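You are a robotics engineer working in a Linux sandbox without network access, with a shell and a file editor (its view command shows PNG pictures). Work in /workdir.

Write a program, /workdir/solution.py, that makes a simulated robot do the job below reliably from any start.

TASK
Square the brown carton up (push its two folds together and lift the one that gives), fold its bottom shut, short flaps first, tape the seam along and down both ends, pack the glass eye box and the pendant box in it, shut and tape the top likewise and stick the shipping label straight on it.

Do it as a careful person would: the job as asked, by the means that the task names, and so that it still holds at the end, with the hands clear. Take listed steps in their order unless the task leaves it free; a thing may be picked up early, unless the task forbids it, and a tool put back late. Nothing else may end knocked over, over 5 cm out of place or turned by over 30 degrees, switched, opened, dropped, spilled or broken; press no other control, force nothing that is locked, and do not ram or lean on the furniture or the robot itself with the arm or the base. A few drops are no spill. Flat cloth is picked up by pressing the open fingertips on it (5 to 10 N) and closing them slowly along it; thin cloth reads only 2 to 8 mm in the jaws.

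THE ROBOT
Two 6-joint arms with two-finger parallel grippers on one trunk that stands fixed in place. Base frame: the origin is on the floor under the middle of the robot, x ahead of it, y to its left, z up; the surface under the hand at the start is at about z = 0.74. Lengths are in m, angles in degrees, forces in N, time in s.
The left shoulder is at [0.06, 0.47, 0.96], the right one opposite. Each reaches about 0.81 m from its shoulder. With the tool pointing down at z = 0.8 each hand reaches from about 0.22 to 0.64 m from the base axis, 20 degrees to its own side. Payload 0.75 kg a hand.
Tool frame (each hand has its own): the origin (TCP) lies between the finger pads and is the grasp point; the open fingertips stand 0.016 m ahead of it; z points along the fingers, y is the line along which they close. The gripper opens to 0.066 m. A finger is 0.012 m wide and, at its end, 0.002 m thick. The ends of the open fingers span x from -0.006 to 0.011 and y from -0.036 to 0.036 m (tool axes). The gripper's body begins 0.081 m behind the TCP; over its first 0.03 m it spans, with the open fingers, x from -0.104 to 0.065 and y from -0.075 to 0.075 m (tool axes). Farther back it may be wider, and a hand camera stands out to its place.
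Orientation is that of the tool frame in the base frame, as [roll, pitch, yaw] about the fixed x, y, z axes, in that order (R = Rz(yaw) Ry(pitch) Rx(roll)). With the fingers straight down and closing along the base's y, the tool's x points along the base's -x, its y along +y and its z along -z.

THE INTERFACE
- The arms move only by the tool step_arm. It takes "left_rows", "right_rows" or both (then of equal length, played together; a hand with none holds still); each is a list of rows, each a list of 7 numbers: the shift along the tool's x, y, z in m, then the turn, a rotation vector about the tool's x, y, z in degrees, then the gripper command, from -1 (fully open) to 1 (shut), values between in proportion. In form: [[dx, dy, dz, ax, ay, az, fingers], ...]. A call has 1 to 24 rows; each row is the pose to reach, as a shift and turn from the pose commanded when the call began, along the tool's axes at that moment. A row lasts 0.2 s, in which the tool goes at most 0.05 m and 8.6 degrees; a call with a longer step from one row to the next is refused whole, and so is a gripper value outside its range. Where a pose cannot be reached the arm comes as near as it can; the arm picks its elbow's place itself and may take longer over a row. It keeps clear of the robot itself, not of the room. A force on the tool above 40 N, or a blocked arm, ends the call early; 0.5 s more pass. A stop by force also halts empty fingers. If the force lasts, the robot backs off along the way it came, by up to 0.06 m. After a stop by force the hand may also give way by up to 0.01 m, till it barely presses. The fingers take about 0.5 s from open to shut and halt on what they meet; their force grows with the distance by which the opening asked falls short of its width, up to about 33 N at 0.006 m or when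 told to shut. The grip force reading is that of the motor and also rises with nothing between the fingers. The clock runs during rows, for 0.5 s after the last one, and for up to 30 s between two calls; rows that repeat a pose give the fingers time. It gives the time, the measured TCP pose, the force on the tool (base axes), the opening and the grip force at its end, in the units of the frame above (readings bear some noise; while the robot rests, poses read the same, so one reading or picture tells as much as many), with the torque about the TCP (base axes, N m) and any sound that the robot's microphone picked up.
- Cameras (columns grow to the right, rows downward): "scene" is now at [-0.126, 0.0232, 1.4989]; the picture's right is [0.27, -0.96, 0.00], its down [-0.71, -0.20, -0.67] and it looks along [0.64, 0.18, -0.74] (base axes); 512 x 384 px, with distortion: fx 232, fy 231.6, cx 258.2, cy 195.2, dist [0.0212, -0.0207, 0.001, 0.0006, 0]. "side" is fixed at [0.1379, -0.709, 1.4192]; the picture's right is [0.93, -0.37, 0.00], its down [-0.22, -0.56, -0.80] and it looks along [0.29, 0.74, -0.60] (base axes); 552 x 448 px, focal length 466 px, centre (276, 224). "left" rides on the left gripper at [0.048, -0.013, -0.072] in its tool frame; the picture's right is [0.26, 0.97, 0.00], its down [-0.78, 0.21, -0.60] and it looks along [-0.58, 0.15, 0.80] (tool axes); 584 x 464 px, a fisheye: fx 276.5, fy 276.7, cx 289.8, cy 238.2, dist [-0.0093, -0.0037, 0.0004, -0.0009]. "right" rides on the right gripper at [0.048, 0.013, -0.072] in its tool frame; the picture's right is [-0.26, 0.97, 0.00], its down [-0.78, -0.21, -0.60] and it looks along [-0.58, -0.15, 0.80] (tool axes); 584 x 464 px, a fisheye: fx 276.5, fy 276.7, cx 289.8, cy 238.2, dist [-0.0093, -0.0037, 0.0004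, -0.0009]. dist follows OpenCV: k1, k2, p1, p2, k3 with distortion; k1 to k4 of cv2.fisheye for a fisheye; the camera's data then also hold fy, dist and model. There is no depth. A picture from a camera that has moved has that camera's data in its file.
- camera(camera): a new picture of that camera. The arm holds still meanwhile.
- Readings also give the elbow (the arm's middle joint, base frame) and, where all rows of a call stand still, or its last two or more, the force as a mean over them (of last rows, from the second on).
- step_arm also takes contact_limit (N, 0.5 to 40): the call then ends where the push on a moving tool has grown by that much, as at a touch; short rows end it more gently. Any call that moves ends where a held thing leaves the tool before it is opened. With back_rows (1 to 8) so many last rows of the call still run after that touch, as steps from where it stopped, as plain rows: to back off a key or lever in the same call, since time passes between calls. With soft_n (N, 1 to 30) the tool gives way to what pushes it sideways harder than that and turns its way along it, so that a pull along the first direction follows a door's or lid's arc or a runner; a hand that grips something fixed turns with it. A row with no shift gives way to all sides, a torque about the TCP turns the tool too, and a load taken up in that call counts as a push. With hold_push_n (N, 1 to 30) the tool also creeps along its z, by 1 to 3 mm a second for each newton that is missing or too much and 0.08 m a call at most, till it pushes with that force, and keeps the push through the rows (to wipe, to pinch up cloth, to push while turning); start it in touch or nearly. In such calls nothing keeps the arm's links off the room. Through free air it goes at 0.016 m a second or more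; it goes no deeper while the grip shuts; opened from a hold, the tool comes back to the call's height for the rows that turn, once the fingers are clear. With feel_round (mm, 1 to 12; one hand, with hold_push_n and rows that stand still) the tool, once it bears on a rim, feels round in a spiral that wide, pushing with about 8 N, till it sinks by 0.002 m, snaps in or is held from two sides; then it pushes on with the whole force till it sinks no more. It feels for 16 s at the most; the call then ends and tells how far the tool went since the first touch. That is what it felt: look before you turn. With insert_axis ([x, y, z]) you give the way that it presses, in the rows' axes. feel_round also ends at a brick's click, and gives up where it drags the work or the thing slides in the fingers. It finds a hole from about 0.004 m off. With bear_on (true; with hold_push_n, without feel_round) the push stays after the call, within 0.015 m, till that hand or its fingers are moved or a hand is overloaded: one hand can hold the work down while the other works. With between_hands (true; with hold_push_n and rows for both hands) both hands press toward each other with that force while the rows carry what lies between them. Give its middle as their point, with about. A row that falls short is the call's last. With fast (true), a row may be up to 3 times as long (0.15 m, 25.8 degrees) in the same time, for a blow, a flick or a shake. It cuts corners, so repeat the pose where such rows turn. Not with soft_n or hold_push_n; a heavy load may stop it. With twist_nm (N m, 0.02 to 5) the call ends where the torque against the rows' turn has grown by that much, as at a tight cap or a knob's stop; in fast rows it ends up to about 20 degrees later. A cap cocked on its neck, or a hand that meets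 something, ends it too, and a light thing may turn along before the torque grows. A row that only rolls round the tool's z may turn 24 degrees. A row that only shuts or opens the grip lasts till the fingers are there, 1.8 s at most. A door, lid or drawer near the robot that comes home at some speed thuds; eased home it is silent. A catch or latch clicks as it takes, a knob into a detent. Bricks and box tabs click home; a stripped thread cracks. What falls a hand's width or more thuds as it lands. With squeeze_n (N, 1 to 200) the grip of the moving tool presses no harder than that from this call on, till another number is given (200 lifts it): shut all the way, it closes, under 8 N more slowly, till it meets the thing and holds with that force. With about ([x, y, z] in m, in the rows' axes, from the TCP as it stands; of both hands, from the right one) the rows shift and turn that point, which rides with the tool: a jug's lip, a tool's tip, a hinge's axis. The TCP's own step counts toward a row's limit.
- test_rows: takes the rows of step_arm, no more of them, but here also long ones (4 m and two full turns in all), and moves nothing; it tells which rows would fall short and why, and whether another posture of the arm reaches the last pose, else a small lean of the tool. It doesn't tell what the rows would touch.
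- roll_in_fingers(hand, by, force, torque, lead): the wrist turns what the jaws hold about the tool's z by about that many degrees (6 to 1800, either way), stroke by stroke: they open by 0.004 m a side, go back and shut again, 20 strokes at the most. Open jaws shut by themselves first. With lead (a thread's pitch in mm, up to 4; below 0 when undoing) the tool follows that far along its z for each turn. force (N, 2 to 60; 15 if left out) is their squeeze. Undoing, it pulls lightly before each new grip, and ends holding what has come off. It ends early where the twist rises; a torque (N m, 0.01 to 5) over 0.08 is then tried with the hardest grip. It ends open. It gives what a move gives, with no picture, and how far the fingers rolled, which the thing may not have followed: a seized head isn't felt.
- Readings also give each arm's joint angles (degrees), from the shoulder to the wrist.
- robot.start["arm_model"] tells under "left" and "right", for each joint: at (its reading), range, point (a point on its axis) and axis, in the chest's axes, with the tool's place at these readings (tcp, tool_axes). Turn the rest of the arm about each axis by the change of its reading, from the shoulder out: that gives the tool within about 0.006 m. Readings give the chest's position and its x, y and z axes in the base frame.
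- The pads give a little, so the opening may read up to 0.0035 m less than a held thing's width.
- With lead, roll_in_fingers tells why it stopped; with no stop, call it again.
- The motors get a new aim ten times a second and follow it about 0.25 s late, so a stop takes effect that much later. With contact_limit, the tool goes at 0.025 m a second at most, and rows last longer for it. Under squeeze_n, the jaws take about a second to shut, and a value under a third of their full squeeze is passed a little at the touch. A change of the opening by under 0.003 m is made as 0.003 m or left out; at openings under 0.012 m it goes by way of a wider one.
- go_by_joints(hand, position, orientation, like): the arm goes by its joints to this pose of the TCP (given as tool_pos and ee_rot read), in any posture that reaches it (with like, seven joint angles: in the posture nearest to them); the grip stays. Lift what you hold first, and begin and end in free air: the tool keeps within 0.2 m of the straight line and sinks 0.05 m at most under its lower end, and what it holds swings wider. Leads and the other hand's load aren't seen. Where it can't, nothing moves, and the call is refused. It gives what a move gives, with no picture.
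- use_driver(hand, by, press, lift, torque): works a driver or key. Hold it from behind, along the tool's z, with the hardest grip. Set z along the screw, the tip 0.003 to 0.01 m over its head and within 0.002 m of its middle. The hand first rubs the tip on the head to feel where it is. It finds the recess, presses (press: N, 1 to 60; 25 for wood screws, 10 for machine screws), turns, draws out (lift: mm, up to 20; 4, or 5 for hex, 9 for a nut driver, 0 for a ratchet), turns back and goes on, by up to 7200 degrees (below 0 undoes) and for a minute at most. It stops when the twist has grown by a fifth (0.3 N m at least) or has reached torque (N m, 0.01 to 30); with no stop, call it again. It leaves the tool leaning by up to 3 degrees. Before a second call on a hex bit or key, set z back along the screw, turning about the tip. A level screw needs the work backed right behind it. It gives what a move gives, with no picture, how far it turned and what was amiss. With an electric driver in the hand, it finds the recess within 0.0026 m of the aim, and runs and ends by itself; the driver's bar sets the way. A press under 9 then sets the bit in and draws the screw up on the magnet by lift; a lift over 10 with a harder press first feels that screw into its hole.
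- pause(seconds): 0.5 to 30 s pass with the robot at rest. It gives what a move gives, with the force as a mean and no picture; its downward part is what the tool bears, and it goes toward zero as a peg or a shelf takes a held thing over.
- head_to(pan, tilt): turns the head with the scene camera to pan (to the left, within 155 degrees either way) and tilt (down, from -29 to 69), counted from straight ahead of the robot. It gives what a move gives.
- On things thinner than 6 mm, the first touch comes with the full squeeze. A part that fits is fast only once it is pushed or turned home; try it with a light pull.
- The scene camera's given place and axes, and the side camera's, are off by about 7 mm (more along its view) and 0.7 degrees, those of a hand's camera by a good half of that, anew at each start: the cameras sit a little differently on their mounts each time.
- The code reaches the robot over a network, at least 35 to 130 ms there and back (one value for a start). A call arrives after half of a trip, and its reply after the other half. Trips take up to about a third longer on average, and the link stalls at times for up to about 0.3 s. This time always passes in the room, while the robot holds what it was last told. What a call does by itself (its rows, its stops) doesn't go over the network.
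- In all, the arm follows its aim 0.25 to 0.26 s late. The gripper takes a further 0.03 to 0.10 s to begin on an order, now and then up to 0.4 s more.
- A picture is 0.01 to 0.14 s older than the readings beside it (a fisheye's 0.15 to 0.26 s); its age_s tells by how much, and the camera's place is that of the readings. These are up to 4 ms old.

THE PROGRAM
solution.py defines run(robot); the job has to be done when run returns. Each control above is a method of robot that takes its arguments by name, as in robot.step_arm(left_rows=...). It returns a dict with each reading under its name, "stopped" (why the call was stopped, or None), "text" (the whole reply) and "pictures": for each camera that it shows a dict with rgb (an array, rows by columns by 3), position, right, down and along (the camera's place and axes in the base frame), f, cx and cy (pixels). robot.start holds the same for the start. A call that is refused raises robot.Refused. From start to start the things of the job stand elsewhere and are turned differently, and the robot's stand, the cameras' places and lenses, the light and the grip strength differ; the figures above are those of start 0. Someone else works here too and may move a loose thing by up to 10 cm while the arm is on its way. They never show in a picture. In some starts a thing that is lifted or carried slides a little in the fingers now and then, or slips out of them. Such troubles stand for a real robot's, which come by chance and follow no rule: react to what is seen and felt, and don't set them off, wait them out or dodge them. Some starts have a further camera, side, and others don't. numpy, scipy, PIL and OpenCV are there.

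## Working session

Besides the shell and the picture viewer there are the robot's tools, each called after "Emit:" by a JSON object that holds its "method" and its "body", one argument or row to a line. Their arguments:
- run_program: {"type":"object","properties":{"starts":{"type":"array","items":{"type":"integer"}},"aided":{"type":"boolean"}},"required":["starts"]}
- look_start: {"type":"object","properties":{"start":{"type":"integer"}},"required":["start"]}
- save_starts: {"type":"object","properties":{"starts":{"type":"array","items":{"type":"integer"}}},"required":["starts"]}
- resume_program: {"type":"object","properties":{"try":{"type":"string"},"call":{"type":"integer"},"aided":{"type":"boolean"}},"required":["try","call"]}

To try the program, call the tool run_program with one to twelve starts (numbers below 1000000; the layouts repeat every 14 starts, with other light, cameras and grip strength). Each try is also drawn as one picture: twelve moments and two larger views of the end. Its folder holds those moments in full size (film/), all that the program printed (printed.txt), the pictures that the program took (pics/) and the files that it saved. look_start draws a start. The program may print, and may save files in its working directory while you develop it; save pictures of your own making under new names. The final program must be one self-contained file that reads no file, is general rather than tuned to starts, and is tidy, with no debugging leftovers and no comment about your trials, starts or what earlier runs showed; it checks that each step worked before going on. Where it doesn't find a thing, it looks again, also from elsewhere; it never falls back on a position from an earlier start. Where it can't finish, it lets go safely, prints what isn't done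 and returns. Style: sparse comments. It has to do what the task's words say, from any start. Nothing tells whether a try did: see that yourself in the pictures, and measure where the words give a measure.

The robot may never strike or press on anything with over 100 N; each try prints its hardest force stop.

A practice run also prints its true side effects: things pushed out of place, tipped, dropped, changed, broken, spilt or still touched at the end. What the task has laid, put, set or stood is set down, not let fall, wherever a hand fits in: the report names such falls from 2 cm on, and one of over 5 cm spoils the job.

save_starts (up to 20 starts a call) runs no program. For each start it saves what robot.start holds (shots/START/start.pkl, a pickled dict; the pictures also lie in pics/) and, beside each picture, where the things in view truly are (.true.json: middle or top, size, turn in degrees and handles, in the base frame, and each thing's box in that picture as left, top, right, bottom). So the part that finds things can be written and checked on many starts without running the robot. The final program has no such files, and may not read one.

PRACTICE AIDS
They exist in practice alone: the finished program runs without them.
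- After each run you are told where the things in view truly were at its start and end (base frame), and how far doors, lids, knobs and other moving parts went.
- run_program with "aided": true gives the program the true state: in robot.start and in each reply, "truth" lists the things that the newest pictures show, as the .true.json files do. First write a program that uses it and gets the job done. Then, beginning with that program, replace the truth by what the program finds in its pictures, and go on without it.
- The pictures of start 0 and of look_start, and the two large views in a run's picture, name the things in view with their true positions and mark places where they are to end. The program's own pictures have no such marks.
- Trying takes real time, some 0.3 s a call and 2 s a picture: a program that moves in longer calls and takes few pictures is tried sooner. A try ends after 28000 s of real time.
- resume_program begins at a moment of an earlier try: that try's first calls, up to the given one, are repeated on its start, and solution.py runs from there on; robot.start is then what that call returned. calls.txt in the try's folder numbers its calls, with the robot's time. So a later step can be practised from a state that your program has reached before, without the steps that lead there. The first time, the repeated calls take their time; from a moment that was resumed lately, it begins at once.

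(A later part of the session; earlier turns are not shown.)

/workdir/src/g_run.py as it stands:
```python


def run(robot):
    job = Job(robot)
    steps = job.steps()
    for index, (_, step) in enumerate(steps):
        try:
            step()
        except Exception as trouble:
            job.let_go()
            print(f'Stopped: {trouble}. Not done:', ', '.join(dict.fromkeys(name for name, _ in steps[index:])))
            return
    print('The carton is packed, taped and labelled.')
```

Emit:
{"method": "resume_program", "body": {
  "try": "114_start50",
  "call": 558,
  "aided": true
}}

```text
start 50: the program ran to its end; ended at 2407 s after 683 calls; force stops 1, the hardest at 40 N; side effects: carton back top is still touched; carton front top is still touched; picture: runs/127_start50/film.png
truly, at the start (base frame, m): brown carton middle [0.412, -0.028, 0.742], turned -90.0 degrees; glass eye box middle [0.313, 0.259, 0.765], turned -91.0 degrees; brown carton inside top [0.375, -0.028, 0.836], turned -90.0 degrees; pendant box middle [0.4, 0.18, 0.76], turned -93.0 degrees; shipping label middle [0.51, 0.18, 0.815], turned -90.0 degrees; brown carton left bottom flap middle [0.326, -0.015, 0.749], turned to 0.0 degrees (shut 90.0, open 0.0); brown carton front bottom flap middle [0.322, -0.028, 0.742], turned to 0.0 degrees (shut 90.0, open 0.0); brown carton left wall middle [0.412, -0.015, 0.749], turned to 2.0 degrees (shut 90.0, open 0.0); brown carton back bottom flap middle [0.322, -0.212, 0.752], turned to 0.0 degrees (shut 90.0, open 0.0); brown carton back wall middle [0.412, -0.212, 0.752], turned to 178.0 degrees (shut 90.0, open 0.0); brown carton left top flap middle [0.498, -0.015, 0.749], turned to 0.0 degrees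 (shut 90.0, open 0.0); brown carton front top flap middle [0.502, -0.028, 0.742], turned to 0.0 degrees (shut 90.0, open 0.0); brown carton back top flap middle [0.502, -0.212, 0.752], turned to 0.0 degrees (shut 90.0, open 0.0); label feeder middle [0.536, 0.18, 0.777], turned -90.0 degrees; red tape gun middle [0.474, -0.426, 0.769], turned 10.0 degrees
truly, at the end (base frame, m): brown carton middle [0.31, -0.135, 0.785], turned 132.0 degrees; glass eye box middle [0.425, -0.099, 0.772], turned 49.0 degrees; brown carton inside top [0.38, -0.072, 0.748], turned 132.0 degrees; pendant box middle [0.371, -0.041, 0.767], turned -137.0 degrees; shipping label middle [0.51, 0.18, 0.815], turned -90.0 degrees; brown carton right top flap middle [0.339, -0.024, 0.825], turned to 89.5 degrees (shut 90.0, open 0.0); brown carton front top flap middle [0.343, -0.105, 0.842], turned to 72.4 degrees (shut 90.0, open 0.0); brown carton back top flap middle [0.412, -0.035, 0.837], turned to 79.2 degrees (shut 90.0, open 0.0); brown carton right wall middle [0.306, 0.01, 0.785], turned to 88.1 degrees (shut 90.0, open 0.0); brown carton left top flap middle [0.417, -0.115, 0.825], turned to 89.4 degrees (shut 90.0, open 0.0); brown carton back wall middle [0.446, -0.004, 0.785], turned to 91.9 degrees (shut 90.0, open 0.0); brown carton front bottom flap middle [0.345, -0.103, 0.742], turned to 90.0 degrees (shut 90.0, open 0.0); brown carton back bottom flap middle [0.411, -0.035, 0.742], turned to 90.0 degrees (shut 90.0, open 0.0); red tape gun middle [0.469, -0.422, 0.769], turned 11.0 degrees; brown carton left bottom flap middle [0.417, -0.115, 0.745], turned to 89.7 degrees (shut 90.0, open 0.0); brown carton left wall middle [0.45, -0.149, 0.785], turned to 88.1 degrees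 (shut 90.0, open 0.0)
truly, parts that move: brown carton left bottom flap turns from 90 (shut) to 0 (open) degrees: 0 at the start, -39.9 to 93.6 on the way, 89.7 at the end; brown carton front bottom flap turns from 90 (shut) to 0 (open) degrees: 0 at the start, -1.1 to 90.3 on the way, 90 at the end; brown carton left wall turns from 90 (shut) to 0 (open) degrees: 2 at the start, 2 to 135 on the way, 88.1 at the end; brown carton back bottom flap turns from 90 (shut) to 0 (open) degrees: 0 at the start, -5.4 to 90.3 on the way, 90 at the end; brown carton back wall turns from 90 (shut) to 0 (open) degrees: 178 at the start, 45 to 178 on the way, 91.9 at the end; brown carton left top flap turns from 90 (shut) to 0 (open) degrees: 0 at the start, -39.5 to 95.1 on the way, 89.4 at the end; brown carton front top flap turns from 90 (shut) to 0 (open) degrees: 0 at the start, -3.5 to 90.4 on the way, 72.4 at the end; brown carton back top flap turns from 90 (shut) to 0 (open) degrees: 0 at the start, -7.2 to 90.3 on the way, 79.2 at the end
```

```bash
cd /workdir; ./gl | cut -c1-120
```

```text
/workdir/runs/127_start50/
  SEE 799 r q0.65/0.54 Gun EDGE (561,-249,789) y-110 | e30,35 a-273.1
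  NOTE tip 0.036
  SEE 812 s q0.79/0.62 Gun FLIPPED (692,-287,769) y-63 | e161,-3 a-225.8
  NOTE draw 0.026
  SEE 827 s q0.78/0.62 Gun FLIPPED (514,-371,769) y-91 | e-17,-87 a-254.1
  NOTE draw 0.029
  NOTE fetch (180, 0, 0) 30.0
RECOVERED 0 871 (386,-74,785) az-46.8 sh90.0 L92 R96 F90 K92
FAULT 889 bring_gun 2 gun (551,-335,768)y-73t174
  SEE 895 s q0.77/0.63 Gun FLIPPED (554,-327,769) y-69 | e3,8 a3.5
  NOTE draw 0.029
  SEE 908 s q0.83/0.61 Gun FLIPPED (481,-369,769) y-74 | e-70,-34 a-0.8
  NOTE draw 0.029
  NOTE fetch (180, 10, 0) 29.5
RETRY stopped in row 24 (right hand): the held thing left the tool; the commanded pose is now the measured one right_gun
  SEE 922 s q0.70/0.60 Gun FLIPPED (391,-346,769) y26 | e2,7 a-2.1
  NOTE draw 0.029
  SEE 935 s q0.77/0.62 Gun FLIPPED (449,-410,769) y25 | e61,-57 a-1.9
  NOTE draw 0.029
  NOTE fetch (180, 0, 0) 30.0
RECOVERED 1 977 (387,-74,785) az-46.5 sh90.0 L92 R96 F90 K92
FAULT 1000 bring_gun 3 gun (635,-365,789)y134t90
  SEE 1007 s q0.36/0.58 Gun EDGE (637,-356,789) y135 | e2,9 a0.7
  NOTE tip 0.038
  SEE 1020 s q0.61/0.86 Gun (708,-296,769) y103 | e73,69 a-30.6
  NOTE draw 0.027
  SEE 1033 s q0.64/0.83 Gun (522,-416,769) y156 | e-113,-51 a22.4
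  NOTE draw 0.031
  NOTE fetch (0, -10, 0) 29.5
RETRY stopped in row 9 (right hand): the held thing left the tool; the commanded pose is now the measured one right_gun:
  SEE 1063 r q0.63/0.48 Gun FLIPPED (553,-254,769) y-4 | e-82,111 a-138.2
  NOTE draw 0.029
  SEE 1082 s q0.65/0.60 Gun FLIPPED (458,-382,769) y-22 | e-177,-17 a-155.5
  NOTE draw 0.029
  NOTE fetch (180, 0, 0) 30.0
RECOVERED 1 1121 (385,-72,785) az-47.0 sh90.9 L92 R96 F81 K92
FAULT 1142 bring_gun 4 pendant b(371,-41,767)y-137t0
  SEE 1149 s q0.60/0.85 Gun (716,-277,769) y108 | e243,147 a98.3
  NOTE draw 0.027
  SEE 1165 s q0.63/0.84 Gun (523,-416,769) y160 | e50,8 a150.2
  NOTE draw 0.031
  NOTE fetch (0, -10, 0) 29.5
RETRY stopped in row 9 (right hand): the held thing left the tool; the commanded pose is now the measured one right_gun:
  SEE 1187 s q0.59/0.57 Gun FLIPPED (568,-272,769) y-2 | e95,152 a-12.2
  NOTE draw 0.029
  SEE 1200 s q0.66/0.59 Gun FLIPPED (453,-395,769) y-4 | e-20,29 a-14.1
  NOTE draw 0.029
  NOTE fetch (0, 0, 20) 29.0
RECOVERED 1 1241 (379,-66,785) az-47.1 sh90.7 L92 R96 F75 K92
```

```bash
cd /workdir/src; ls; wc -l *.py; ls /workdir/runs | tail -20
```

```text
a_geo.py
b_rig.py
c_things.py
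d_eyes.py
dry.py
e_job.py
final.py
g_run.py
guns.json
mk.py
sub.py
x1.py
x2.py
x3.py
xh.py
z_dev.py
   158 a_geo.py
   233 b_rig.py
   214 c_things.py
   304 d_eyes.py
    63 dry.py
  1151 e_job.py
    26 final.py
    13 g_run.py
    12 mk.py
     4 sub.py
    35 x1.py
    16 x2.py
    38 x3.py
    10 xh.py
   157 z_dev.py
  2434 total
116_start48
116_start54
116_start56
116_start59
117_start60
117_start61
117_start62
117_start63
117_start64
117_start65
118_start43
119_start43
120_start43
121_start43
122_start43
123_start43
124_start43
125_start43
126_start43
127_start50
```

```bash
cd /workdir/src; grep -n "def \|^class " e_job.py g_run.py | cut -c1-150
```

```text
e_job.py:23:def both(poses):
e_job.py:28:class Job:
e_job.py:29:    def __init__(self, robot):
e_job.py:38:    def persist(self, action, recover, tries=4):
e_job.py:52:    def find(self, name, guesses, **search):
e_job.py:60:    def look(self, **flaps):
e_job.py:64:    def check_folded(self, **flaps):
e_job.py:71:    def look_all_over(self, name):
e_job.py:76:        def sightings():
e_job.py:98:    def hover(self, poses, by_way_of=None):
e_job.py:111:    def close_in(self, name, hand, reach, near):
e_job.py:125:    def survey(self):
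e_job.py:152:    def gaps(self, hand, poses, skip=None):
e_job.py:162:    def room(self, hand, poses, skip=None):
e_job.py:165:    def detour(self, hand, target):
e_job.py:185:    def travel(self, **targets):
e_job.py:194:    def carry_gun(self, pose):
e_job.py:206:    def bend_wrist(self, hand, up):
e_job.py:212:    def park(self, *hands):
e_job.py:217:    def withdraw(self, *hands):
e_job.py:229:    def square_up(self):
e_job.py:233:        def squared(angle):
e_job.py:239:        def place(hand, u, z, force, angle):
e_job.py:244:        def left(u, z, force=0.0, tilt=12, angle=0):
e_job.py:248:        def right(u, z, force=0.0, angle=0):
e_job.py:254:        def fold(angle):
e_job.py:257:        def opened(angle):
e_job.py:262:        def span():
e_job.py:301:    def near_flaps(self, carton, grip, bend=0, back=0.0):
e_job.py:304:    def take_near_flaps(self, *hands):
e_job.py:307:        def poses(carton, back=0.0):
e_job.py:314:    def set_creases(self):
e_job.py:326:        def folded(shear):
e_job.py:337:    def stand_up(self, spot, az):
e_job.py:357:    def erect(self):
e_job.py:359:        def attempt():
e_job.py:366:        def recover():
e_job.py:374:    def flip(self):
e_job.py:378:        def hands(carton, gap):
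e_job.py:400:    def turn_over(self):
e_job.py:404:        def attempt():
e_job.py:415:        def recover():
e_job.py:428:    def fold_short_flaps(self):
e_job.py:431:        def hands(carton, left, right, grip, back=0.0):
e_job.py:434:        def around(carton, back=0.0):
e_job.py:437:        def take():
e_job.py:453:        def on_right(angle):
e_job.py:457:        def on_left(angle):
e_job.py:484:    def crease(self, hand, name, pinch, angle):
e_job.py:488:        def take():
e_job.py:500:    def fold_long_flaps(self):
e_job.py:504:        def near(angle):
e_job.py:512:        def far_pinch(angle, grip, back=0.0):
e_job.py:520:        def far(angle):
e_job.py:539:    def holder(self, height, tilt=5):
e_job.py:543:    def seat(self):
e_job.py:554:    def drag(self, spot, az, force):
e_job.py:572:    def to_tape_spot(self):
e_job.py:586:    def slide_to(self, spot, az):
e_job.py:590:        def hands(carton, toward, gap, lift=0.0, squeeze=0.0):
e_job.py:597:        def plan(carton):
e_job.py:603:        def stroke():
e_job.py:617:        def recover():
e_job.py:629:    def half_turn(self):
e_job.py:636:    def gun_grasp(self, gun, lift=0.0, grip=None):
e_job.py:644:    def lies_handy(self, gun):
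e_job.py:650:    def grip_gun(self, p, R, _=None):
e_job.py:657:    def check_gun(self):
e_job.py:660:    def take_gun(self):
e_job.py:677:    def put_gun_back(self):
e_job.py:687:    def return_gun(self):
e_job.py:693:    def release_gun(self):
e_job.py:698:    def fingertip_way(self, *tips):
e_job.py:708:    def tip_gun_over(self):
e_job.py:713:        def option(side):
e_job.py:727:    def draw_gun_out(self):
e_job.py:743:    def fetch_gun(self):
e_job.py:748:        def grasp(lift):
e_job.py:751:        def hung():
e_job.py:754:        def laying(rise):
e_job.py:759:        def merit(option):
e_job.py:789:    def right_gun(self):
e_job.py:803:    def disarm(self):
e_job.py:814:    def roller(self, u, w, dip):
e_job.py:820:    def roll(self, *corners, step=0.008):
e_job.py:830:    def roller_reached(self):
e_job.py:834:    def weigh_gun(self):
e_job.py:841:    def bring_gun(self):
e_job.py:859:    def dab(self, w, wall):
e_job.py:866:    def roll_on_top(self, to, unloaded):
e_job.py:873:    def lay_tape(self, twist):
e_job.py:900:    def check_tape(self):
e_job.py:909:        def redness(u, w, asides):
e_job.py:919:    def tape_half(self):
e_job.py:922:        def attempt():
e_job.py:929:        def recover():
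e_job.py:941:    def pick_box(self, name):
e_job.py:945:        def grasp(way, lift=0.0):
e_job.py:951:        def merit(way):
e_job.py:958:        def reach():
e_job.py:977:    def put_box_back(self):
e_job.py:988:    def check_box(self, name):
e_job.py:991:    def put_box_in(self, name, slot, lean):
e_job.py:995:        def inside(lift, ahead):
e_job.py:1014:    def over_carton(self):
e_job.py:1017:    def is_packed(self, name):
e_job.py:1026:    def pack(self, name, slot, lean):
e_job.py:1027:        def attempt():
e_job.py:1032:        def recover():
e_job.py:1049:    def take_label(self):
e_job.py:1053:        def pinch(back, lift, grip=jaws(0.022)):
e_job.py:1057:        def attempt():
e_job.py:1075:        def look_for_it():
e_job.py:1083:    def holding_label(self, height, grip=SHUT, back=0.0):
e_job.py:1088:    def stick_label(self):
e_job.py:1092:        def pressing(u, height, aside=0.0):
e_job.py:1115:    def check_label(self):
e_job.py:1127:    def let_go(self):
e_job.py:1137:    def steps(self):
e_job.py:1138:        def shut_and_tape(end):
g_run.py:3:def run(robot):
```

```bash
cd /workdir/src; sed -n 630,860p e_job.py
```

```text
        self.slide_to(TAPE_SPOT, TAPE_AZ - 180)
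        self.park('right')
        self.seat()

    # ------------------------------------------------------------ taping

    def gun_grasp(self, gun, lift=0.0, grip=None):
        p = gun.at(*GUN_GRIP)
        tilts = [t for t in range(26, -1, -2) if all(
            joint_margin(q := self.rig.right.joints(p + z * Z, tool(gun.yaw, t))) > 8 and q[4] > 12 for z in (0, 0.14))]
        if not tilts:
            raise Trouble('the tape gun is out of reach')
        return p + lift * Z, tool(gun.yaw, tilts[0]), grip

    def lies_handy(self, gun):
        with suppress(Trouble):
            poses = [self.gun_grasp(gun, lift, AJAR) for lift in (0, 0.05, 0.1)]
            return not gun.flipped and abs(wrap(gun.yaw - 10)) < 90 and self.room('right', poses, 'tape gun').min() > 0.015
        return False

    def grip_gun(self, p, R, _=None):
        """Grips lightly, so that the gun can swing in the jaws."""
        self.rig.settle('right', (p + 0.04 * Z, R))
        self.rig.settle('right', (p, R), step=0.01)
        self.rig.move('right', (None, None, SHUT), hold=7, squeeze_n=GUN_SQUEEZE)
        self.check_gun()

    def check_gun(self):
        self.rig.check_hold('tape gun', 0.012, 0.035, 'right')

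    def take_gun(self):
        rig = self.rig
        if self.gun_is_out:
            self.right_gun()
        self.close_in('tape gun', 'right', lambda: self.travel(right=self.gun_grasp(self.things['tape gun'], 0.14, AJAR)),
                      lambda: rig.settle('right', self.gun_grasp(self.things['tape gun'], 0.07)))
        gun = self.things['tape gun']
        self.grip_gun(*self.gun_grasp(gun))
        if not self.gun_is_out and (self.gun_home is None or has_moved(self.gun_home, gun, 0.03)):
            self.gun_home = gun
        self.armed, self.gun_is_out, self.load = True, True, surface(hanging_gun(np.zeros(3), np.eye(3)))
        droop = TABLE - (rig.right.p + self.load @ rig.right.R.T)[:, 2].min()
        rig.shift('right', 0.04 * Z, step=0.008)
        rig.shift('right', (droop + 0.015) * Z, step=0.012, hold=2)
        rig.move('right', (), hold=2, squeeze_n=200)
        self.check_gun()

    def put_gun_back(self):
        rig, gun = self.rig, self.gun_home
        self.carry_gun(self.gun_grasp(gun, 0.07))
        rig.move('right', self.gun_grasp(gun, 0.07), step=0.016)
        self.check_gun()
        rig.move('right', self.gun_grasp(gun), step=0.01)
        self.check_gun()
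        self.release_gun()
        self.gun_is_out = False

    def return_gun(self):
        if self.gun_is_out and not self.armed:
            self.take_gun()
        if self.armed:
            self.put_gun_back()

    def release_gun(self):
        self.rig.grip(hold=2, right=AJAR)
        self.armed, self.load, self.things['tape gun'] = False, None, self.gun_home
        self.rig.shift('right', 0.14 * Z, step=0.02, squeeze_n=200)

    def fingertip_way(self, *tips):
        """Poses with the right hand's shut fingertips at these places, leaning clear of things, and the merit of that lean."""
        arm, options = self.rig.right, []
        for swing, tilt in product(range(-90, 91, 30), (10, 25, 40)):
            poses = [arm.complete(*by_tip(tip, tool(heading(tips[0] - shoulder('right')) + swing, tilt), SHUT)) for tip in tips]
            if min(joint_margin(arm.joints(p, R)) for p, R, _ in poses) > 3:
                passing, nearing = self.room('right', poses, 'tape gun').min(), self.room('right', poses[:2]).min()
                options.append((poses, min(passing, 0.025) + 0.4 * min(nearing, 0.03) - 2e-4 * tilt - 3e-5 * abs(swing)))
        return max(options, key=lambda option: option[1], default=(None, -np.inf))

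    def tip_gun_over(self):
        """Pushes a gun that has fallen on its edge onto a side; the push slants upward, or else it would only slide."""
        rig, gun = self.rig, self.things['tape gun']
        way = (0.06, 0.11), (0.06, 0), (0.04, 0), (-0.005, 0.045), (-0.045, 0.055), (-0.045, 0.11)

        def option(side):
            poses, merit = self.fingertip_way(*(gun.at(*GUN_ROLL + side * off * Z) + lift * Z for off, lift in way))
            fallen = gun.moved(-0.07 * side * gun.R[:2, 2], 0)
            space = min(box_distance(surface(fallen), *panel).min() for panel in self.carton.panels())
            return poses, merit + min(space, 0.02) - 0.05 * np.linalg.norm(fallen.centre[:2] - OPEN_SPOT)

        poses, merit = max(map(option, (1, -1)), key=lambda option: option[1])
        self.note('tip', merit)
        if merit < -0.01:
            raise Trouble('the tape gun stands out of reach')
        self.travel(right=poses[0])
        for pose in poses[1:]:
            rig.move('right', pose, step=0.01)

    def draw_gun_out(self):
        """Presses on the roll of a fallen gun and slides it into the open; tells whether that was needed and possible."""
        rig, roll = self.rig, self.things['tape gun'].at(GUN_ROLL[0], 0, 0) + 0.027 * Z
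        goal = np.array([*OPEN_SPOT, roll[2]])
        poses, merit = self.fingertip_way(roll + 0.1 * Z, roll + 0.02 * Z, roll, goal)
        self.note('draw', merit)
        if merit < 0 or np.linalg.norm(goal - roll) < 0.06:
            return False
        above, near, start, end = poses
        self.travel(right=above)
        rig.settle('right', near, step=0.016)
        rig.press('right', start, 0.014)
        rig.move('right', (end[0] + rig.right.p - start[0], end[1]), step=0.008)
        rig.shift('right', 0.1 * Z)
        return True

    def fetch_gun(self):
        """Hangs a fallen gun up by the end of its handle and lays it down near where it belongs, right side up."""
        rig, arm, gun = self.rig, self.rig.right, self.things['tape gun']
        spot = self.gun_home.moved((min(0, 0.47 - self.gun_home.centre[0]), 0), 0)

        def grasp(lift):
            return gun.at(*GUN_TAIL * (1, 1, 0)) + (lift + GUN_TAIL[2]) * Z, tool(gun.yaw + way[0], way[1]), OPEN

        def hung():
            return np.array([*OPEN_SPOT, TABLE + 0.33]), tool(gun.yaw + way[0], 0), None

        def laying(rise):
            tail = spot.at(*GUN_TAIL) + 0.008 * Z + GUN_HANG * rot(Z, spot.yaw + way[2]) @ [1 - cos(rise), 0, sin(rise)]
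            back = (way[0] + 180 * gun.flipped) % 360
            return tail, tool(spot.yaw + way[2] + back, (5 + 0.35 * rise) * cos(back)), None

        def merit(option):
            nonlocal way
            way = option
            taking = [grasp(lift) for lift in (0, 0.05, 0.1)]
            poses = [*taking, hung(), (laying(85)[0], laying(0)[1]), *map(laying, (85, 45, 0))]
            margin = min(joint_margin(arm.joints(*arm.complete(*pose)[:2])) for pose in poses)
            if margin < 2:
                return -np.inf
            return min(margin, 10) + 1000 * min(self.room('right', taking, 'tape gun').min(), 0.02) - 0.05 * abs(way[1]) - 0.05 * abs(way[2])

        way = max(product((0, 180), range(-20, 41, 10), (0, -20, 20)), key=merit)
        self.note('fetch', way, merit(way))
        if merit(way) < 0:
            raise Trouble('the tape gun lies out of reach')
        self.travel(right=grasp(0.1))
        self.grip_gun(*grasp(0))
        rig.move('right', hung(), step=0.014, hold=2)
        rig.move('right', (), hold=2, squeeze_n=200)
        self.peek('hung')
        self.check_gun()
        p, R, _ = laying(85)
        rig.play(rig.joint_ways(0.5, right=(p + 0.02 * Z, laying(0)[1])))
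        rig.move('right', (arm.p, R), swing=3)
        self.peek('lean')
        rig.move('right', (p,), step=0.008)
        self.peek('touch')
        rig.play({'right': [laying(rise) for rise in (*range(83, 0, -3), 0, 0)]}, squeeze_n=GUN_SQUEEZE)
        self.peek('laid')
        self.release_gun()

    def right_gun(self):
        """Brings a fallen gun to lie so that it can be taken as usual."""
        for _ in range(8):
            gun = self.things['tape gun']
            if gun.on_edge:
                self.tip_gun_over()
            elif self.lies_handy(gun):
                return
            elif not self.draw_gun_out():
                self.fetch_gun()
            self.park('right')
            self.look_all_over('tape gun')
        raise Trouble('the tape gun does not lie right')

    def disarm(self):
        """Puts the gun back if the hand still has it, or else finds where it lies."""
        rig = self.rig
        if self.armed and 0.012 < rig.right.width < 0.035:
            rig.shift('right', [0, -0.03, 0.08], step=0.012, squeeze_n=200)
            self.put_gun_back()
        else:
            self.armed, self.load = False, None
            self.withdraw('right')
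            self.look_all_over('tape gun')

    def roller(self, u, w, dip):
        """The right hand's pose with the roller's axle at (u, w) over the seam and the gun dipping by `dip`."""
        R = self.carton.R @ rot(Y, 180 - dip) @ rot(X, 90) @ GUN_IN_HAND.T
        sag = mix(self.sag[WALL_DIP], self.sag[TOP_DIP], (dip - WALL_DIP) / (TOP_DIP - WALL_DIP))
        return self.carton.at(u, 0, w) - R @ self.nose - sag, R, SHUT

    def roll(self, *corners, step=0.008):
        way = []
        for a, b in zip((self.corner, *corners), corners):
            count = 1 + int(max(np.hypot(a[0] - b[0], a[1] - b[1]) / step, abs(a[2] - b[2]) / 2.5))
            way += [self.roller(*mix(a, b, i / count)) for i in range(1, count + 1)]
        self.corner = corners[-1]
        self.rig.play({'right': way})
        self.check_gun()
        return self.rig.heard

    def roller_reached(self):
        p, R = self.rig.right.true_pose()
        return (p + R @ self.nose - self.carton.centre) @ self.carton.R[:, 0]

    def weigh_gun(self):
        """Notes how far the roller hangs off its aim."""
        arm = self.rig.right
        p, R = arm.true_pose()
        self.sag[self.corner[2]] = p - arm.p + (R - arm.R) @ self.nose
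        self.roll(self.corner)

    def bring_gun(self):
        rig = self.rig
        self.nose, self.sag = ROLLER_IN_HAND, dict.fromkeys((WALL_DIP, TOP_DIP), -0.012 * Z)
        self.corner = BESIDE
        self.carry_gun(self.roller(*BESIDE))
        rig.move('right', self.roller(*BESIDE), step=0.012)
        self.roll((0.12, 0.075, TOP_DIP), step=0.012)
        self.roll((0.09, 0.05, TOP_DIP))
        if has_moved(self.carton, self.look()):
            raise Trouble('the carton was moved')
        p, R = rig.right.true_pose()
        gun = self.eyes.held_gun(hanging_gun(p, R))
        if gun is None:
            raise Trouble('the tape gun hangs askew')
        self.nose = R.T @ (gun.at(*GUN_ROLLER) - p)
        self.weigh_gun()
        self.roll((ON_WALL + 0.028, 0.035, 55), (ON_WALL + 0.02, -0.03, WALL_DIP), step=0.014)

    def dab(self, w, wall):
        """Taps the roller on the end wall, since rolling up it would twist the gun out of the jaws."""
```

```bash
cd /workdir/src; python3 final.py; cmp ../solution.py ../tmp/final_127.py && echo same; sed -n 1,228p e_job.py
```

```text
/workdir/solution.py 2045 lines, longest 147
same

# ---------------------------------------------------------------- the job

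PARK = {h: (np.array([0.30, 0.33 * s, 1.05]), tool(-35 * s, 10), OPEN) for h, s in SIDE.items()}
FOLD_SPOT, FOLD_AZ = (0.39, -0.08), -88
TAPE_SPOT, TAPE_AZ = (0.375, -0.075), -43.5
FLIP_SPOT = (0.395, -0.095)
PACK_SPOT, OPEN_SPOT = (0.37, -0.06), (0.48, -0.41)
VIEWPOINTS = [(39, 43, 50, 8, 68, -143), (81, 45, 58, -62, 76, -112), (68, 12, 115, -91, 32, -67), (66, 32, 68, 0, 80, 36),
              (37, 16, 109, 81, 45, 39), (29, 38, 72, 61, 81, 42), (70, 35, 65, -4, 61, 101), (36, 47, 45, 35, 66, 148)]
GAZES = (0, 48), (0, 48), (-25, 48), (25, 48), (0, 62)
LOOKOUTS = (0.48, 0.22), (0.3, 0.12), (0.42, 0.5)
AJAR = jaws(0.052)
WALL_DIP, TOP_DIP = 38, 75
BESIDE = 0.165, 0.035, 52
DABS = -0.04, -0.036, -0.032, -0.028, -0.024, -0.008, 0.003
LABEL_ASIDE = 0.045
GUN_SQUEEZE, ROLLER_PRESS = 18, 0.013
PACK_TILT, BOX_BITE, BOX_SQUEEZE = 26, 0.006, 11
ON_WALL, ON_TOP = HALF_LONG + CARD / 2 + ROLLER, CARD / 2 + ROLLER


def both(poses):
    """Turns a list of poses for both hands into a list for each hand."""
    return {hand: [pose[hand] for pose in poses] for hand in SIDE}


class Job:
    def __init__(self, robot):
        self.rig = Rig(robot)
        self.eyes = Eyes(self.rig)
        self.carton, self.things = None, {}
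        self.ground, self.push = dict.fromkeys(SIDE, 0.0), 22
        self.armed, self.load = False, None
        self.gun_home, self.gun_is_out = None, False
        self.box_taken_at = None

    def persist(self, action, recover, tries=4):
        """Does something; after trouble it clears up and does it again."""
        for attempt in range(tries):
            try:
                if attempt:
                    recover()
                return action()
            except Trouble as trouble:
                if attempt == tries - 1:
                    raise
                print(f'{trouble}; trying again')

    # ------------------------------------------------------------ looking

    def find(self, name, guesses, **search):
        for gaze in GAZES:
            self.rig.turn_head(*gaze)
            thing = self.eyes.find(guesses, **search)
            if thing is not None:
                return thing
        raise Trouble(f'the {name} is not to be seen')

    def look(self, **flaps):
        self.carton = self.find('carton', [self.carton.with_flaps(**flaps)])
        return self.carton

    def check_folded(self, **flaps):
        folded = self.carton.with_flaps(**flaps)
        self.carton = self.find('carton', [folded, *(folded.with_flaps(**{name: 25}) for name in flaps)])
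        if min(self.carton.flaps[name] for name in flaps) < 60:
            raise Trouble('a flap has sprung up')
        return self.carton

    def look_all_over(self, name):
        """Finds a thing wherever it may have fallen, also from above if the head does not see it well."""
        guesses, search = self.things[name].tumbled(), dict(reach=0.3, turns=range(-90, 90, 9), ignore=self.carton)
        hand = 'right' if guesses[0].at(0, 0, 0)[1] < 0 else 'left'

        def sightings():
            for pan in (0, 25 * SIDE[hand]):
                self.rig.turn_head(pan, 48)
                yield self.eyes.best_fit(guesses, 'scene', **search)
            for x, y in LOOKOUTS:
                spot = np.array([x, y * SIDE[hand], 1.1])
                self.travel(**{hand: (spot, tool(heading(spot - shoulder(hand)), 12), OPEN)})
                self.rig.pause(0.5)
                below = spot + 0.1 * unit(spot - shoulder(hand))
                yield self.eyes.best_fit([guess.moved((below - guess.at(0, 0, 0))[:2], 0) for guess in guesses], hand, **search)

        thing, seen = None, 0.25
        for sighting in sightings():
            thing, seen = max((thing, seen), sighting, key=lambda pair: pair[1])
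            if seen > 0.55:
                break
        if thing is not None:
            self.things[name] = thing
        self.park(hand)
        if thing is None:
            raise Trouble(f'the {name} is not to be seen')

    def hover(self, poses, by_way_of=None):
        """Goes to poses(carton), and follows the carton if it is moved meanwhile."""
        for _ in range(3):
            before = self.carton
            if by_way_of:
                self.travel(**by_way_of(before))
                self.rig.line(**poses(before))
            else:
                self.travel(**poses(before))
            if not has_moved(before, self.look()):
                return self.carton
        raise Trouble('the carton does not stay put')

    def close_in(self, name, hand, reach, near):
        """Nears a thing in two stages and looks with that hand's camera after each; begins again if it is moved."""
        for _ in range(4):
            reach()
            if seen := self.eyes.confirm(self.things[name], hand):
                self.things[name] = seen
                near()
                if self.eyes.confirm(seen, hand):
                    return
            self.rig.shift(hand, 0.06 * Z)
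            self.park(hand)
            self.look_all_over(name)
        raise Trouble(f'the {name} does not stay put')

    def survey(self):
        """Finds the flat carton, calibrates the arms and the scene camera on it, and finds the other things."""
        rig, eyes = self.rig, self.eyes
        rig.travel(**PARK)
        flat = Carton(np.array([0.41, 0, TABLE + HALF_WIDE + CARD / 2]), -90, 90).with_shear(FLAT)
        self.carton = flat = self.find('carton', [flat], reach=0.25, turns=range(-48, 49, 6))
        views = [eyes.view()]
        for hand, arm in rig.arms.items():
            swing = -SIDE[hand] * heading(flat.centre - shoulder(hand)) - 55
            for q in VIEWPOINTS:
                rig.travel(**{hand: arm.pose(q + swing * np.eye(6)[0])})
                rig.pause(0.5)
                views.append(eyes.view(hand))
            rig.travel(**{hand: PARK[hand]})
            if has_moved(flat, self.look(), 0.006):
                raise Trouble('the carton was moved')
        cals, self.carton = calibrate(views, flat)
        eyes.head = cals['scene']
        for hand, arm in rig.arms.items():
            arm.recalibrate(cals[hand])
        self.things = {'tape gun': Gun(np.array([0.5, -0.36, GUN_HEIGHT]), np.eye(3)), 'label': Feeder(np.array([0.5, 0.2]), 0, LABEL),
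                       **{name: Block(np.array([0.42, 0.2]), 0, *BOXES[name]) for name in BOXES}}
        for name, guess in self.things.items():
            self.things[name] = self.find(name, [guess], reach=0.25, turns=range(-90, 90, 9))

    # ------------------------------------------------------------ keeping clear

    def gaps(self, hand, poses, skip=None):
        """From each part of the things to the hand, with the gun if it has it, at each of these poses."""
        loaded = hand == 'right' and self.load is not None
        load = self.load if loaded else np.empty((0, 3))
        points = np.array([np.vstack([hand_points(p, R, grip), p + load @ R.T]) for p, R, grip in poses])
        things = [thing for name, thing in self.things.items() if name not in (skip, self.load is not None and 'tape gun')]
        panels = [PLATFORM, *(panel for thing in (self.carton, *things) for panel in thing.panels())]
        gaps = [box_distance(points, *panel).min(1) for panel in panels]
        return np.array(gaps + [points[..., 2].min(1) - TABLE - 0.015] * loaded)

    def room(self, hand, poses, skip=None):
        return self.gaps(hand, poses, skip).min(0)

    def detour(self, hand, target):
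        """Where a long move has to start and end in order to pass over the things."""
        arm = self.rig.arms[hand]
        ends = arm.complete(), arm.complete(*target)
        wanted = np.minimum(self.room(hand, ends), 0.03) - 0.005
        best = -np.inf, ends
        for lifts in sorted(product((0, 0.06, 0.12, 0.2), repeat=2), key=sum):
            vias = [arm.complete(p + lift * Z, R, grip) for (p, R, grip), lift in zip(ends, lifts)]
            start, end = (arm.joints(p, R) for p, R, _ in vias)
            if min(joint_margin(start), joint_margin(end)) < (4 if any(lifts) else 0):
                continue
            way = [(mix(p, via[0], t), via[1], grip) for (p, _, grip), via in zip(ends, vias) for t in (0.3, 0.6, 1)]
            way += [(*arm.pose(mix(start, end, t)), ends[1][2]) for t in np.linspace(0, 1, 16)]
            needed = [min(0.025, *(gap + 0.2 * np.linalg.norm(p - end[0]) for gap, end in zip(wanted, ends))) for p, _, _ in way]
            best = max(best, ((self.room(hand, way) - needed).min(), vias), key=lambda option: option[0])
            if best[0] >= 0:
                break
        self.note('detour', hand[0], int(1000 * max(best[0], -1)), *[int(100.1 * (v[0][2] - e[0][2])) for v, e in zip(best[1], ends)])
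        return best[1]

    def travel(self, **targets):
        rig = self.rig
        vias = {hand: self.detour(hand, target) for hand, target in targets.items()}
        if rising := {h: first for h, (first, _) in vias.items() if first[0][2] > rig.arms[h].p[2]}:
            rig.line(**rising)
        rig.travel(**{h: last for h, (_, last) in vias.items()})
        if sinking := {h: target for h, target in targets.items() if target[0][2] < rig.arms[h].p[2]}:
            rig.line(**sinking)

    def carry_gun(self, pose):
        """Takes the gun to this pose, or over it, no higher than is needed to pass the things."""
        rig, lifts = self.rig, []
        rig.resync('right')
        way = rig.joint_ways(0.5, right=pose)['right']
        for p, R, grip in way:
            lifts.append(next((z for z in np.arange(0, 0.25, 0.01) if self.room('right', [(p + z * Z, R, grip)]) > 0.028), 0.25))
        lifts = [max(lift - 0.014 * abs(i - j) for j, lift in enumerate(lifts)) for i in range(len(lifts))]
        self.note('lifts', *np.int32(1000 * np.array(lifts[::3])))
        rig.shift('right', lifts[0] * Z, step=0.016)
        rig.play({'right': [(p + lift * Z, R, grip) for (p, R, grip), lift in zip(way, lifts)]})

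    def bend_wrist(self, hand, up):
        arm = self.rig.arms[hand]
        if arm.wrist_up != up:
            self.travel(**{hand: arm.pose(np.array([25, -15, 115, 0, 16 if up else -16, 0.0]))})
            self.rig.cross_wrist(hand)

    def park(self, *hands):
        for hand in hands:
            self.bend_wrist(hand, up=False)
        self.travel(**{hand: PARK[hand] for hand in hands})

    def withdraw(self, *hands):
        """Lets go, backs away and parks."""
        rig = self.rig
        for hand in hands:
            arm = rig.arms[hand]
            rig.move(hand, (None, None, min(arm.grip, AJAR if arm.width < 0.035 else OPEN) if arm.width > 0.0008 else None), hold=3, squeeze_n=200)
        with suppress(Trouble):
            rig.line(0.012, **{hand: (rig.arms[hand].p - 0.05 * rig.arms[hand].R[:, 2] + 0.01 * Z,) for hand in hands})
        self.park(*hands)

    # ------------------------------------------------------------ squaring up and turning over
```

```bash
cd /workdir; RUN=runs/127_start50 N=200 W=170 ./src/lg 'fetch|left the|trying|STOP|force' 2>/dev/null | head -60; ls; ls runs/127_start50 | head -30
```

```text
dev
dr
errs
gl
lg
pics
runs
shots
solution.py
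src
start0
tmp
calls.txt
film
film.png
guess1007.pkl
guess1010.pkl
guess1020.pkl
guess1033.pkl
guess1055.pkl
guess1057.pkl
guess1060.pkl
guess1063.pkl
guess1066.pkl
guess1070.pkl
guess1082.pkl
guess1102.pkl
guess1107.pkl
guess1109.pkl
guess1124.pkl
guess1126.pkl
guess1149.pkl
guess1152.pkl
guess1165.pkl
guess1187.pkl
guess1190.pkl
guess1200.pkl
guess1221.pkl
guess1225.pkl
guess1227.pkl
guess561.pkl
guess564.pkl
```

```bash
cd /workdir; cat lg; RUN=runs/127_start50 N=200 W=170 ./lg 'fetch|left the|trying|draw|tip' 2>/dev/null | head -60; ls runs/127_start50 | grep -v guess | tr '\n' ' ' | cut -c1-1500; ls runs/127_start50/pics | wc -l
```

```text
#!/bin/bash
# lg [pattern] : newest run's log
d=${RUN:-$(ls -dt /workdir/runs/*/ | head -1)}; echo $d; grep -E "${1:-.}" $d/log.txt | cut -c1-${W:-150} | tail -${N:-200}
runs/127_start50
DROP bring_gun:2:0.75 injected: the held thing left the tool
  NOTE tip 0.037550095319907266
  NOTE tip 0.036034190935691254
  NOTE tip 0.035393764110140884
  NOTE draw 0.022657309736752316
RETRY stopped in row 2 (right hand): the force on the tool passed its limit at 40 N (the readings are from after the stop); the commanded pose is now the measured one rig
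  NOTE draw 0.022657309736752316
RETRY the right hand cannot reach [ 0.594 -0.381  0.792] right_gun:1706 draw_gun_out:1648 move:322 line:318 faulty:2262 play:2095 play:293
  NOTE draw 0.029679083085875968
  NOTE draw 0.029783244373599388
  NOTE fetch (180, 0, 0) 30.0
DROP bring_gun:2:0.9 injected: the held thing left the tool
  NOTE tip 0.03253533885304881
  NOTE tip 0.0366288045486886
  NOTE draw 0.026185716171822308
  NOTE draw 0.029783244373599388
  NOTE fetch (180, 0, 0) 30.0
DROP bring_gun:2:0.6 injected: the held thing left the tool
  NOTE draw 0.029783244373599388
  NOTE draw 0.029783244373599388
  NOTE fetch (180, 10, 0) 29.5
RETRY stopped in row 24 (right hand): the held thing left the tool; the commanded pose is now the measured one right_gun:1707 fetch_gun:1684 move:322 line:318 faulty:2262
  NOTE draw 0.029783244373599388
  NOTE draw 0.029783244373599388
  NOTE fetch (180, 0, 0) 30.0
DROP bring_gun:3:1 injected: the held thing left the tool
  NOTE tip 0.03862481768046219
  NOTE draw 0.027585716171822313
  NOTE draw 0.031183244373599386
  NOTE fetch (0, -10, 0) 29.5
RETRY stopped in row 9 (right hand): the held thing left the tool; the commanded pose is now the measured one right_gun:1707 fetch_gun:1690 move:322 line:318 faulty:2262 
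  NOTE draw 0.029783244373599388
  NOTE draw 0.029783244373599388
  NOTE fetch (180, 0, 0) 30.0
DROP bring_gun:4:0.7 injected: the held thing left the tool
  NOTE draw 0.027585716171822313
  NOTE draw 0.031183244373599386
  NOTE fetch (0, -10, 0) 29.5
RETRY stopped in row 9 (right hand): the held thing left the tool; the commanded pose is now the measured one right_gun:1707 fetch_gun:1690 move:322 line:318 faulty:2262 
  NOTE draw 0.029783244373599388
  NOTE draw 0.029783244373599388
  NOTE fetch (0, 0, 20) 29.0
calls.txt film film.png log.txt pics printed.txt see1000.pkl see1007.pkl see1010.pkl see1020.pkl see1033.pkl see1055.pkl see1057.pkl see1060.pkl see1063.pkl see1066.pkl see1070.pkl see1082.pkl see1102.pkl see1107.pkl see1109.pkl see1124.pkl see1126.pkl see1142.pkl see1149.pkl see1152.pkl see1165.pkl see1187.pkl see1190.pkl see1200.pkl see1221.pkl see1225.pkl see1227.pkl see561.pkl see564.pkl see577.pkl see585.pkl see588.pkl see598.pkl see610.pkl see612.pkl see615.pkl see618.pkl see621.pkl see634.pkl see636.pkl see639.pkl see642.pkl see645.pkl see658.pkl see660.pkl see663.pkl see666.pkl see669.pkl see673.pkl see684.pkl see687.pkl see700.pkl see719.pkl see724.pkl see726.pkl see741.pkl see743.pkl see757.pkl see764.pkl see766.pkl see769.pkl see772.pkl see775.pkl see779.pkl see788.pkl see790.pkl see793.pkl see796.pkl see799.pkl see812.pkl see827.pkl see850.pkl see855.pkl see857.pkl see874.pkl see876.pkl see889.pkl see895.pkl see898.pkl see908.pkl see922.pkl see925.pkl see935.pkl see958.pkl see963.pkl see965.pkl see980.pkl see982.pkl solution.py 
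178
```

```bash
cd /workdir; grep -n "fetch (0, -10" -B4 -A22 runs/127_start50/log.txt | cut -c1-200 | sed -n 1,60p; grep -n "fetch (180, 10" -B2 -A12 runs/127_start50/log.txt | cut -c1-200; cat tmp/pk.py
```

```text
535-  NOTE detour r 192 0 0
536-1034 1971s r(300,-330,1050) e0,0,3 r1 F1,0,-1 w65.9  
537-1035 1972s r(300,-330,1050) e0,1,4 r1 F0,1,-2 w65.9  
538-  NOTE draw 0.031183244373599386
539:  NOTE fetch (0, -10, 0) 29.5
540-  NOTE detour r 42 0 0
541-1036 1976s r(646,-452,863) e0,-3,0 r0 F-6,0,0 w65.9  
542-1037 1978s r(646,-452,803) e0,-4,-2 r0 F-3,0,0 w65.9  
543-1038 1979s r(646,-449,805) e1,0,0 r0 F-6,-1,0 w65.9  
544-1039 1980s r(645,-451,804) e0,1,-4 r1 F8,-1,-3 w65.9  
545-1040 1981s r(646,-452,806) e0,-1,-2 r1 F1,-1,-2 w65.9  
546-1041 1982s r(646,-452,763) e-1,-1,-1 r0 F0,0,2 w65.9  
547-1042 1987s r(646,-452,763) e-3,-1,-5 r1 F-7,0,1 w21.8  
548-1044 1994s r(480,-410,1070) e1,0,-5 r1 F1,0,-6 w18.5  
549-1045 1995s r(480,-410,1070) e1,0,-4 r1 F1,-1,-6 w18.5  
550-1047 2006s r(600,-414,1072) e-1,1,-5 r1 F-8,0,-6 w18.3  
551-1049 2011s r(599,-415,1069) e0,0,0 r0 F0,0,0 w0.0  
552-RETRY stopped in row 9 (right hand): the held thing left the tool; the commanded pose is now the measured one right_gun:1707 fetch_gun:1690 move:322 line:318 faulty:2262 play:2095
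553-1050 2012s r(599,-415,1069) e-1,0,5 r1 F3,0,-1 w0.0  
554-1051 2014s r(572,-420,1121) e-1,2,9 r1 F1,0,-3 w0.0  
555-  NOTE detour r 192 0 0
556-1053 2017s r(300,-330,1050) e0,-1,1 r0 F3,1,1 w65.9  
557-1054 2018s r(300,-330,1050) e-1,-1,0 r0 F3,2,2 w65.9  
558-  SEE 1055 s q0.51/0.48 Gun FLIPPED (553,-252,769) y-3 | e-82,113 a-137.5
559-  SEE 1057 s q0.54/0.49 Gun FLIPPED (554,-253,769) y-3 | e-81,112 a-136.7
560-  NOTE detour r 192 0 0
561-1058 2028s r(480,-220,1100) e0,0,0 r0 F-4,-3,-4 w65.9  
--
679-  NOTE detour r 192 0 0
680-1166 2244s r(300,-330,1050) e1,-1,3 r1 F1,0,-2 w65.9  
681-1167 2246s r(300,-330,1050) e1,-1,3 r1 F2,1,-2 w65.9  
682-  NOTE draw 0.031183244373599386
683:  NOTE fetch (0, -10, 0) 29.5
684-  NOTE detour r 42 0 0
685-1168 2250s r(649,-443,863) e0,-4,0 r0 F-7,-1,1 w65.9  
686-1169 2252s r(649,-443,803) e-1,-4,-1 r1 F1,0,0 w65.9  
687-1170 2253s r(649,-440,804) e0,0,-1 r0 F-3,1,1 w65.9  
688-1171 2254s r(649,-443,804) e-1,0,-5 r1 F8,2,-2 w65.9  
689-1172 2255s r(650,-443,807) e-1,0,-4 r1 F0,0,-3 w65.9  
690-1173 2257s r(649,-443,763) e-1,0,-1 r0 F1,0,1 w65.9  
691-1174 2261s r(649,-443,763) e-3,-1,-6 r1 F1,0,3 w21.8  
692-1176 2268s r(480,-410,1070) e1,1,-6 r1 F1,0,-6 w18.5  
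693-1177 2269s r(480,-410,1070) e1,1,-4 r0 F2,0,-6 w18.5  
694-1179 2280s r(600,-414,1072) e0,1,-5 r1 F2,0,-2 w18.3  
695-1181 2285s r(600,-415,1069) e0,0,0 r0 F2,0,1 w0.0  
696-RETRY stopped in row 9 (right hand): the held thing left the tool; the commanded pose is now the measured one right_gun:1707 fetch_gun:1690 move:322 line:318 faulty:2262 play:2095
697-1182 2286s r(600,-415,1069) e-1,0,5 r1 F3,0,-1 w0.0  
698-1183 2288s r(575,-419,1122) e-2,1,10 r1 F1,1,-3 w0.0  
699-  NOTE detour r 192 0 0
700-1185 2291s r(300,-330,1050) e0,-1,0 r0 F3,1,1 w65.9  
701-1186 2292s r(300,-330,1050) e-1,-1,0 r0 F4,1,1 w65.9  
702-  SEE 1187 s q0.59/0.57 Gun FLIPPED (568,-272,769) y-2 | e95,152 a-12.2
703-  NOTE detour r 192 0 0
704-1188 2296s r(300,-330,1050) e-2,-1,0 r0 F2,2,0 w65.9  
705-1189 2297s r(300,-330,1050) e-2,-2,-1 r0 F3,3,0 w65.9  
394-910 1720s r(300,-330,1050) e-1,-2,0 r0 F2,0,0 w65.9  
395-  NOTE draw 0.029783244373599388
396:  NOTE fetch (180, 10, 0) 29.5
397-  NOTE detour r 22 0 0
398-911 1724s r(461,-241,863) e1,0,0 r0 F-3,-2,1 w65.9  
399-912 1725s r(461,-241,803) e0,1,0 r0 F1,0,2 w65.9  
400-913 1727s r(461,-241,763) e1,-1,-1 r0 F2,0,0 w65.9  
401-914 1731s r(461,-241,763) e0,-1,-2 r0 F-1,-1,2 w21.8  
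402-916 1739s r(479,-398,1047) e0,0,0 r0 F-2,0,-1 w0.0  
403-RETRY stopped in row 24 (right hand): the held thing left the tool; the commanded pose is now the measured one right_gun:1707 fetch_gun:1684 move:322 line:318 faulty:2262 play:2095
404-917 1741s r(479,-398,1047) e0,-1,7 r1 F2,1,-2 w0.0  
405-918 1742s r(479,-399,1107) e-1,-1,8 r1 F-4,0,-3 w0.0  
406-  NOTE detour r 192 0 0
407-920 1746s r(300,-330,1050) e-1,1,1 r0 F3,1,2 w65.9  
408-921 1747s r(300,-330,1050) e-1,1,0 r0 F3,1,2 w65.9  
# pk.py cols scale x0,y0,x1,y1 run:n ... -> tmp/m.png
import sys,pickle,numpy as np,cv2
from PIL import Image,ImageDraw
cols,k=int(sys.argv[1]),float(sys.argv[2]); b=list(map(int,sys.argv[3].split(','))); ims=[]
for a in sys.argv[4:]:
    run,ns=a.split(':')
    for n in ns.split(','):
        p=pickle.load(open(f'/workdir/runs/{run}/see{int(n):03d}.pkl','rb'))[0]; im=np.array(p['rgb'])
        if im.shape[1]==512: im=im[b[1]:b[3],b[0]:b[2]]; im=cv2.resize(im,None,fx=k,fy=k,interpolation=cv2.INTER_CUBIC)
        else: s=(b[2]-b[0])*k/im.shape[1]; im=cv2.resize(im,None,fx=s,fy=s,interpolation=cv2.INTER_AREA)
        im=Image.fromarray(im); ImageDraw.Draw(im).text((3,3),f'{run[9:]}:{n}',fill=(255,0,0)); ims.append(im)
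w=max(i.width for i in ims);h=max(i.height for i in ims); W=Image.new('RGB',(w*min(cols,len(ims)),h*((len(ims)+cols-1)//cols)))
for i,m in enumerate(ims): W.paste(m,(i%cols*w,i//cols*h))
W.save('/workdir/tmp/m.png')
```

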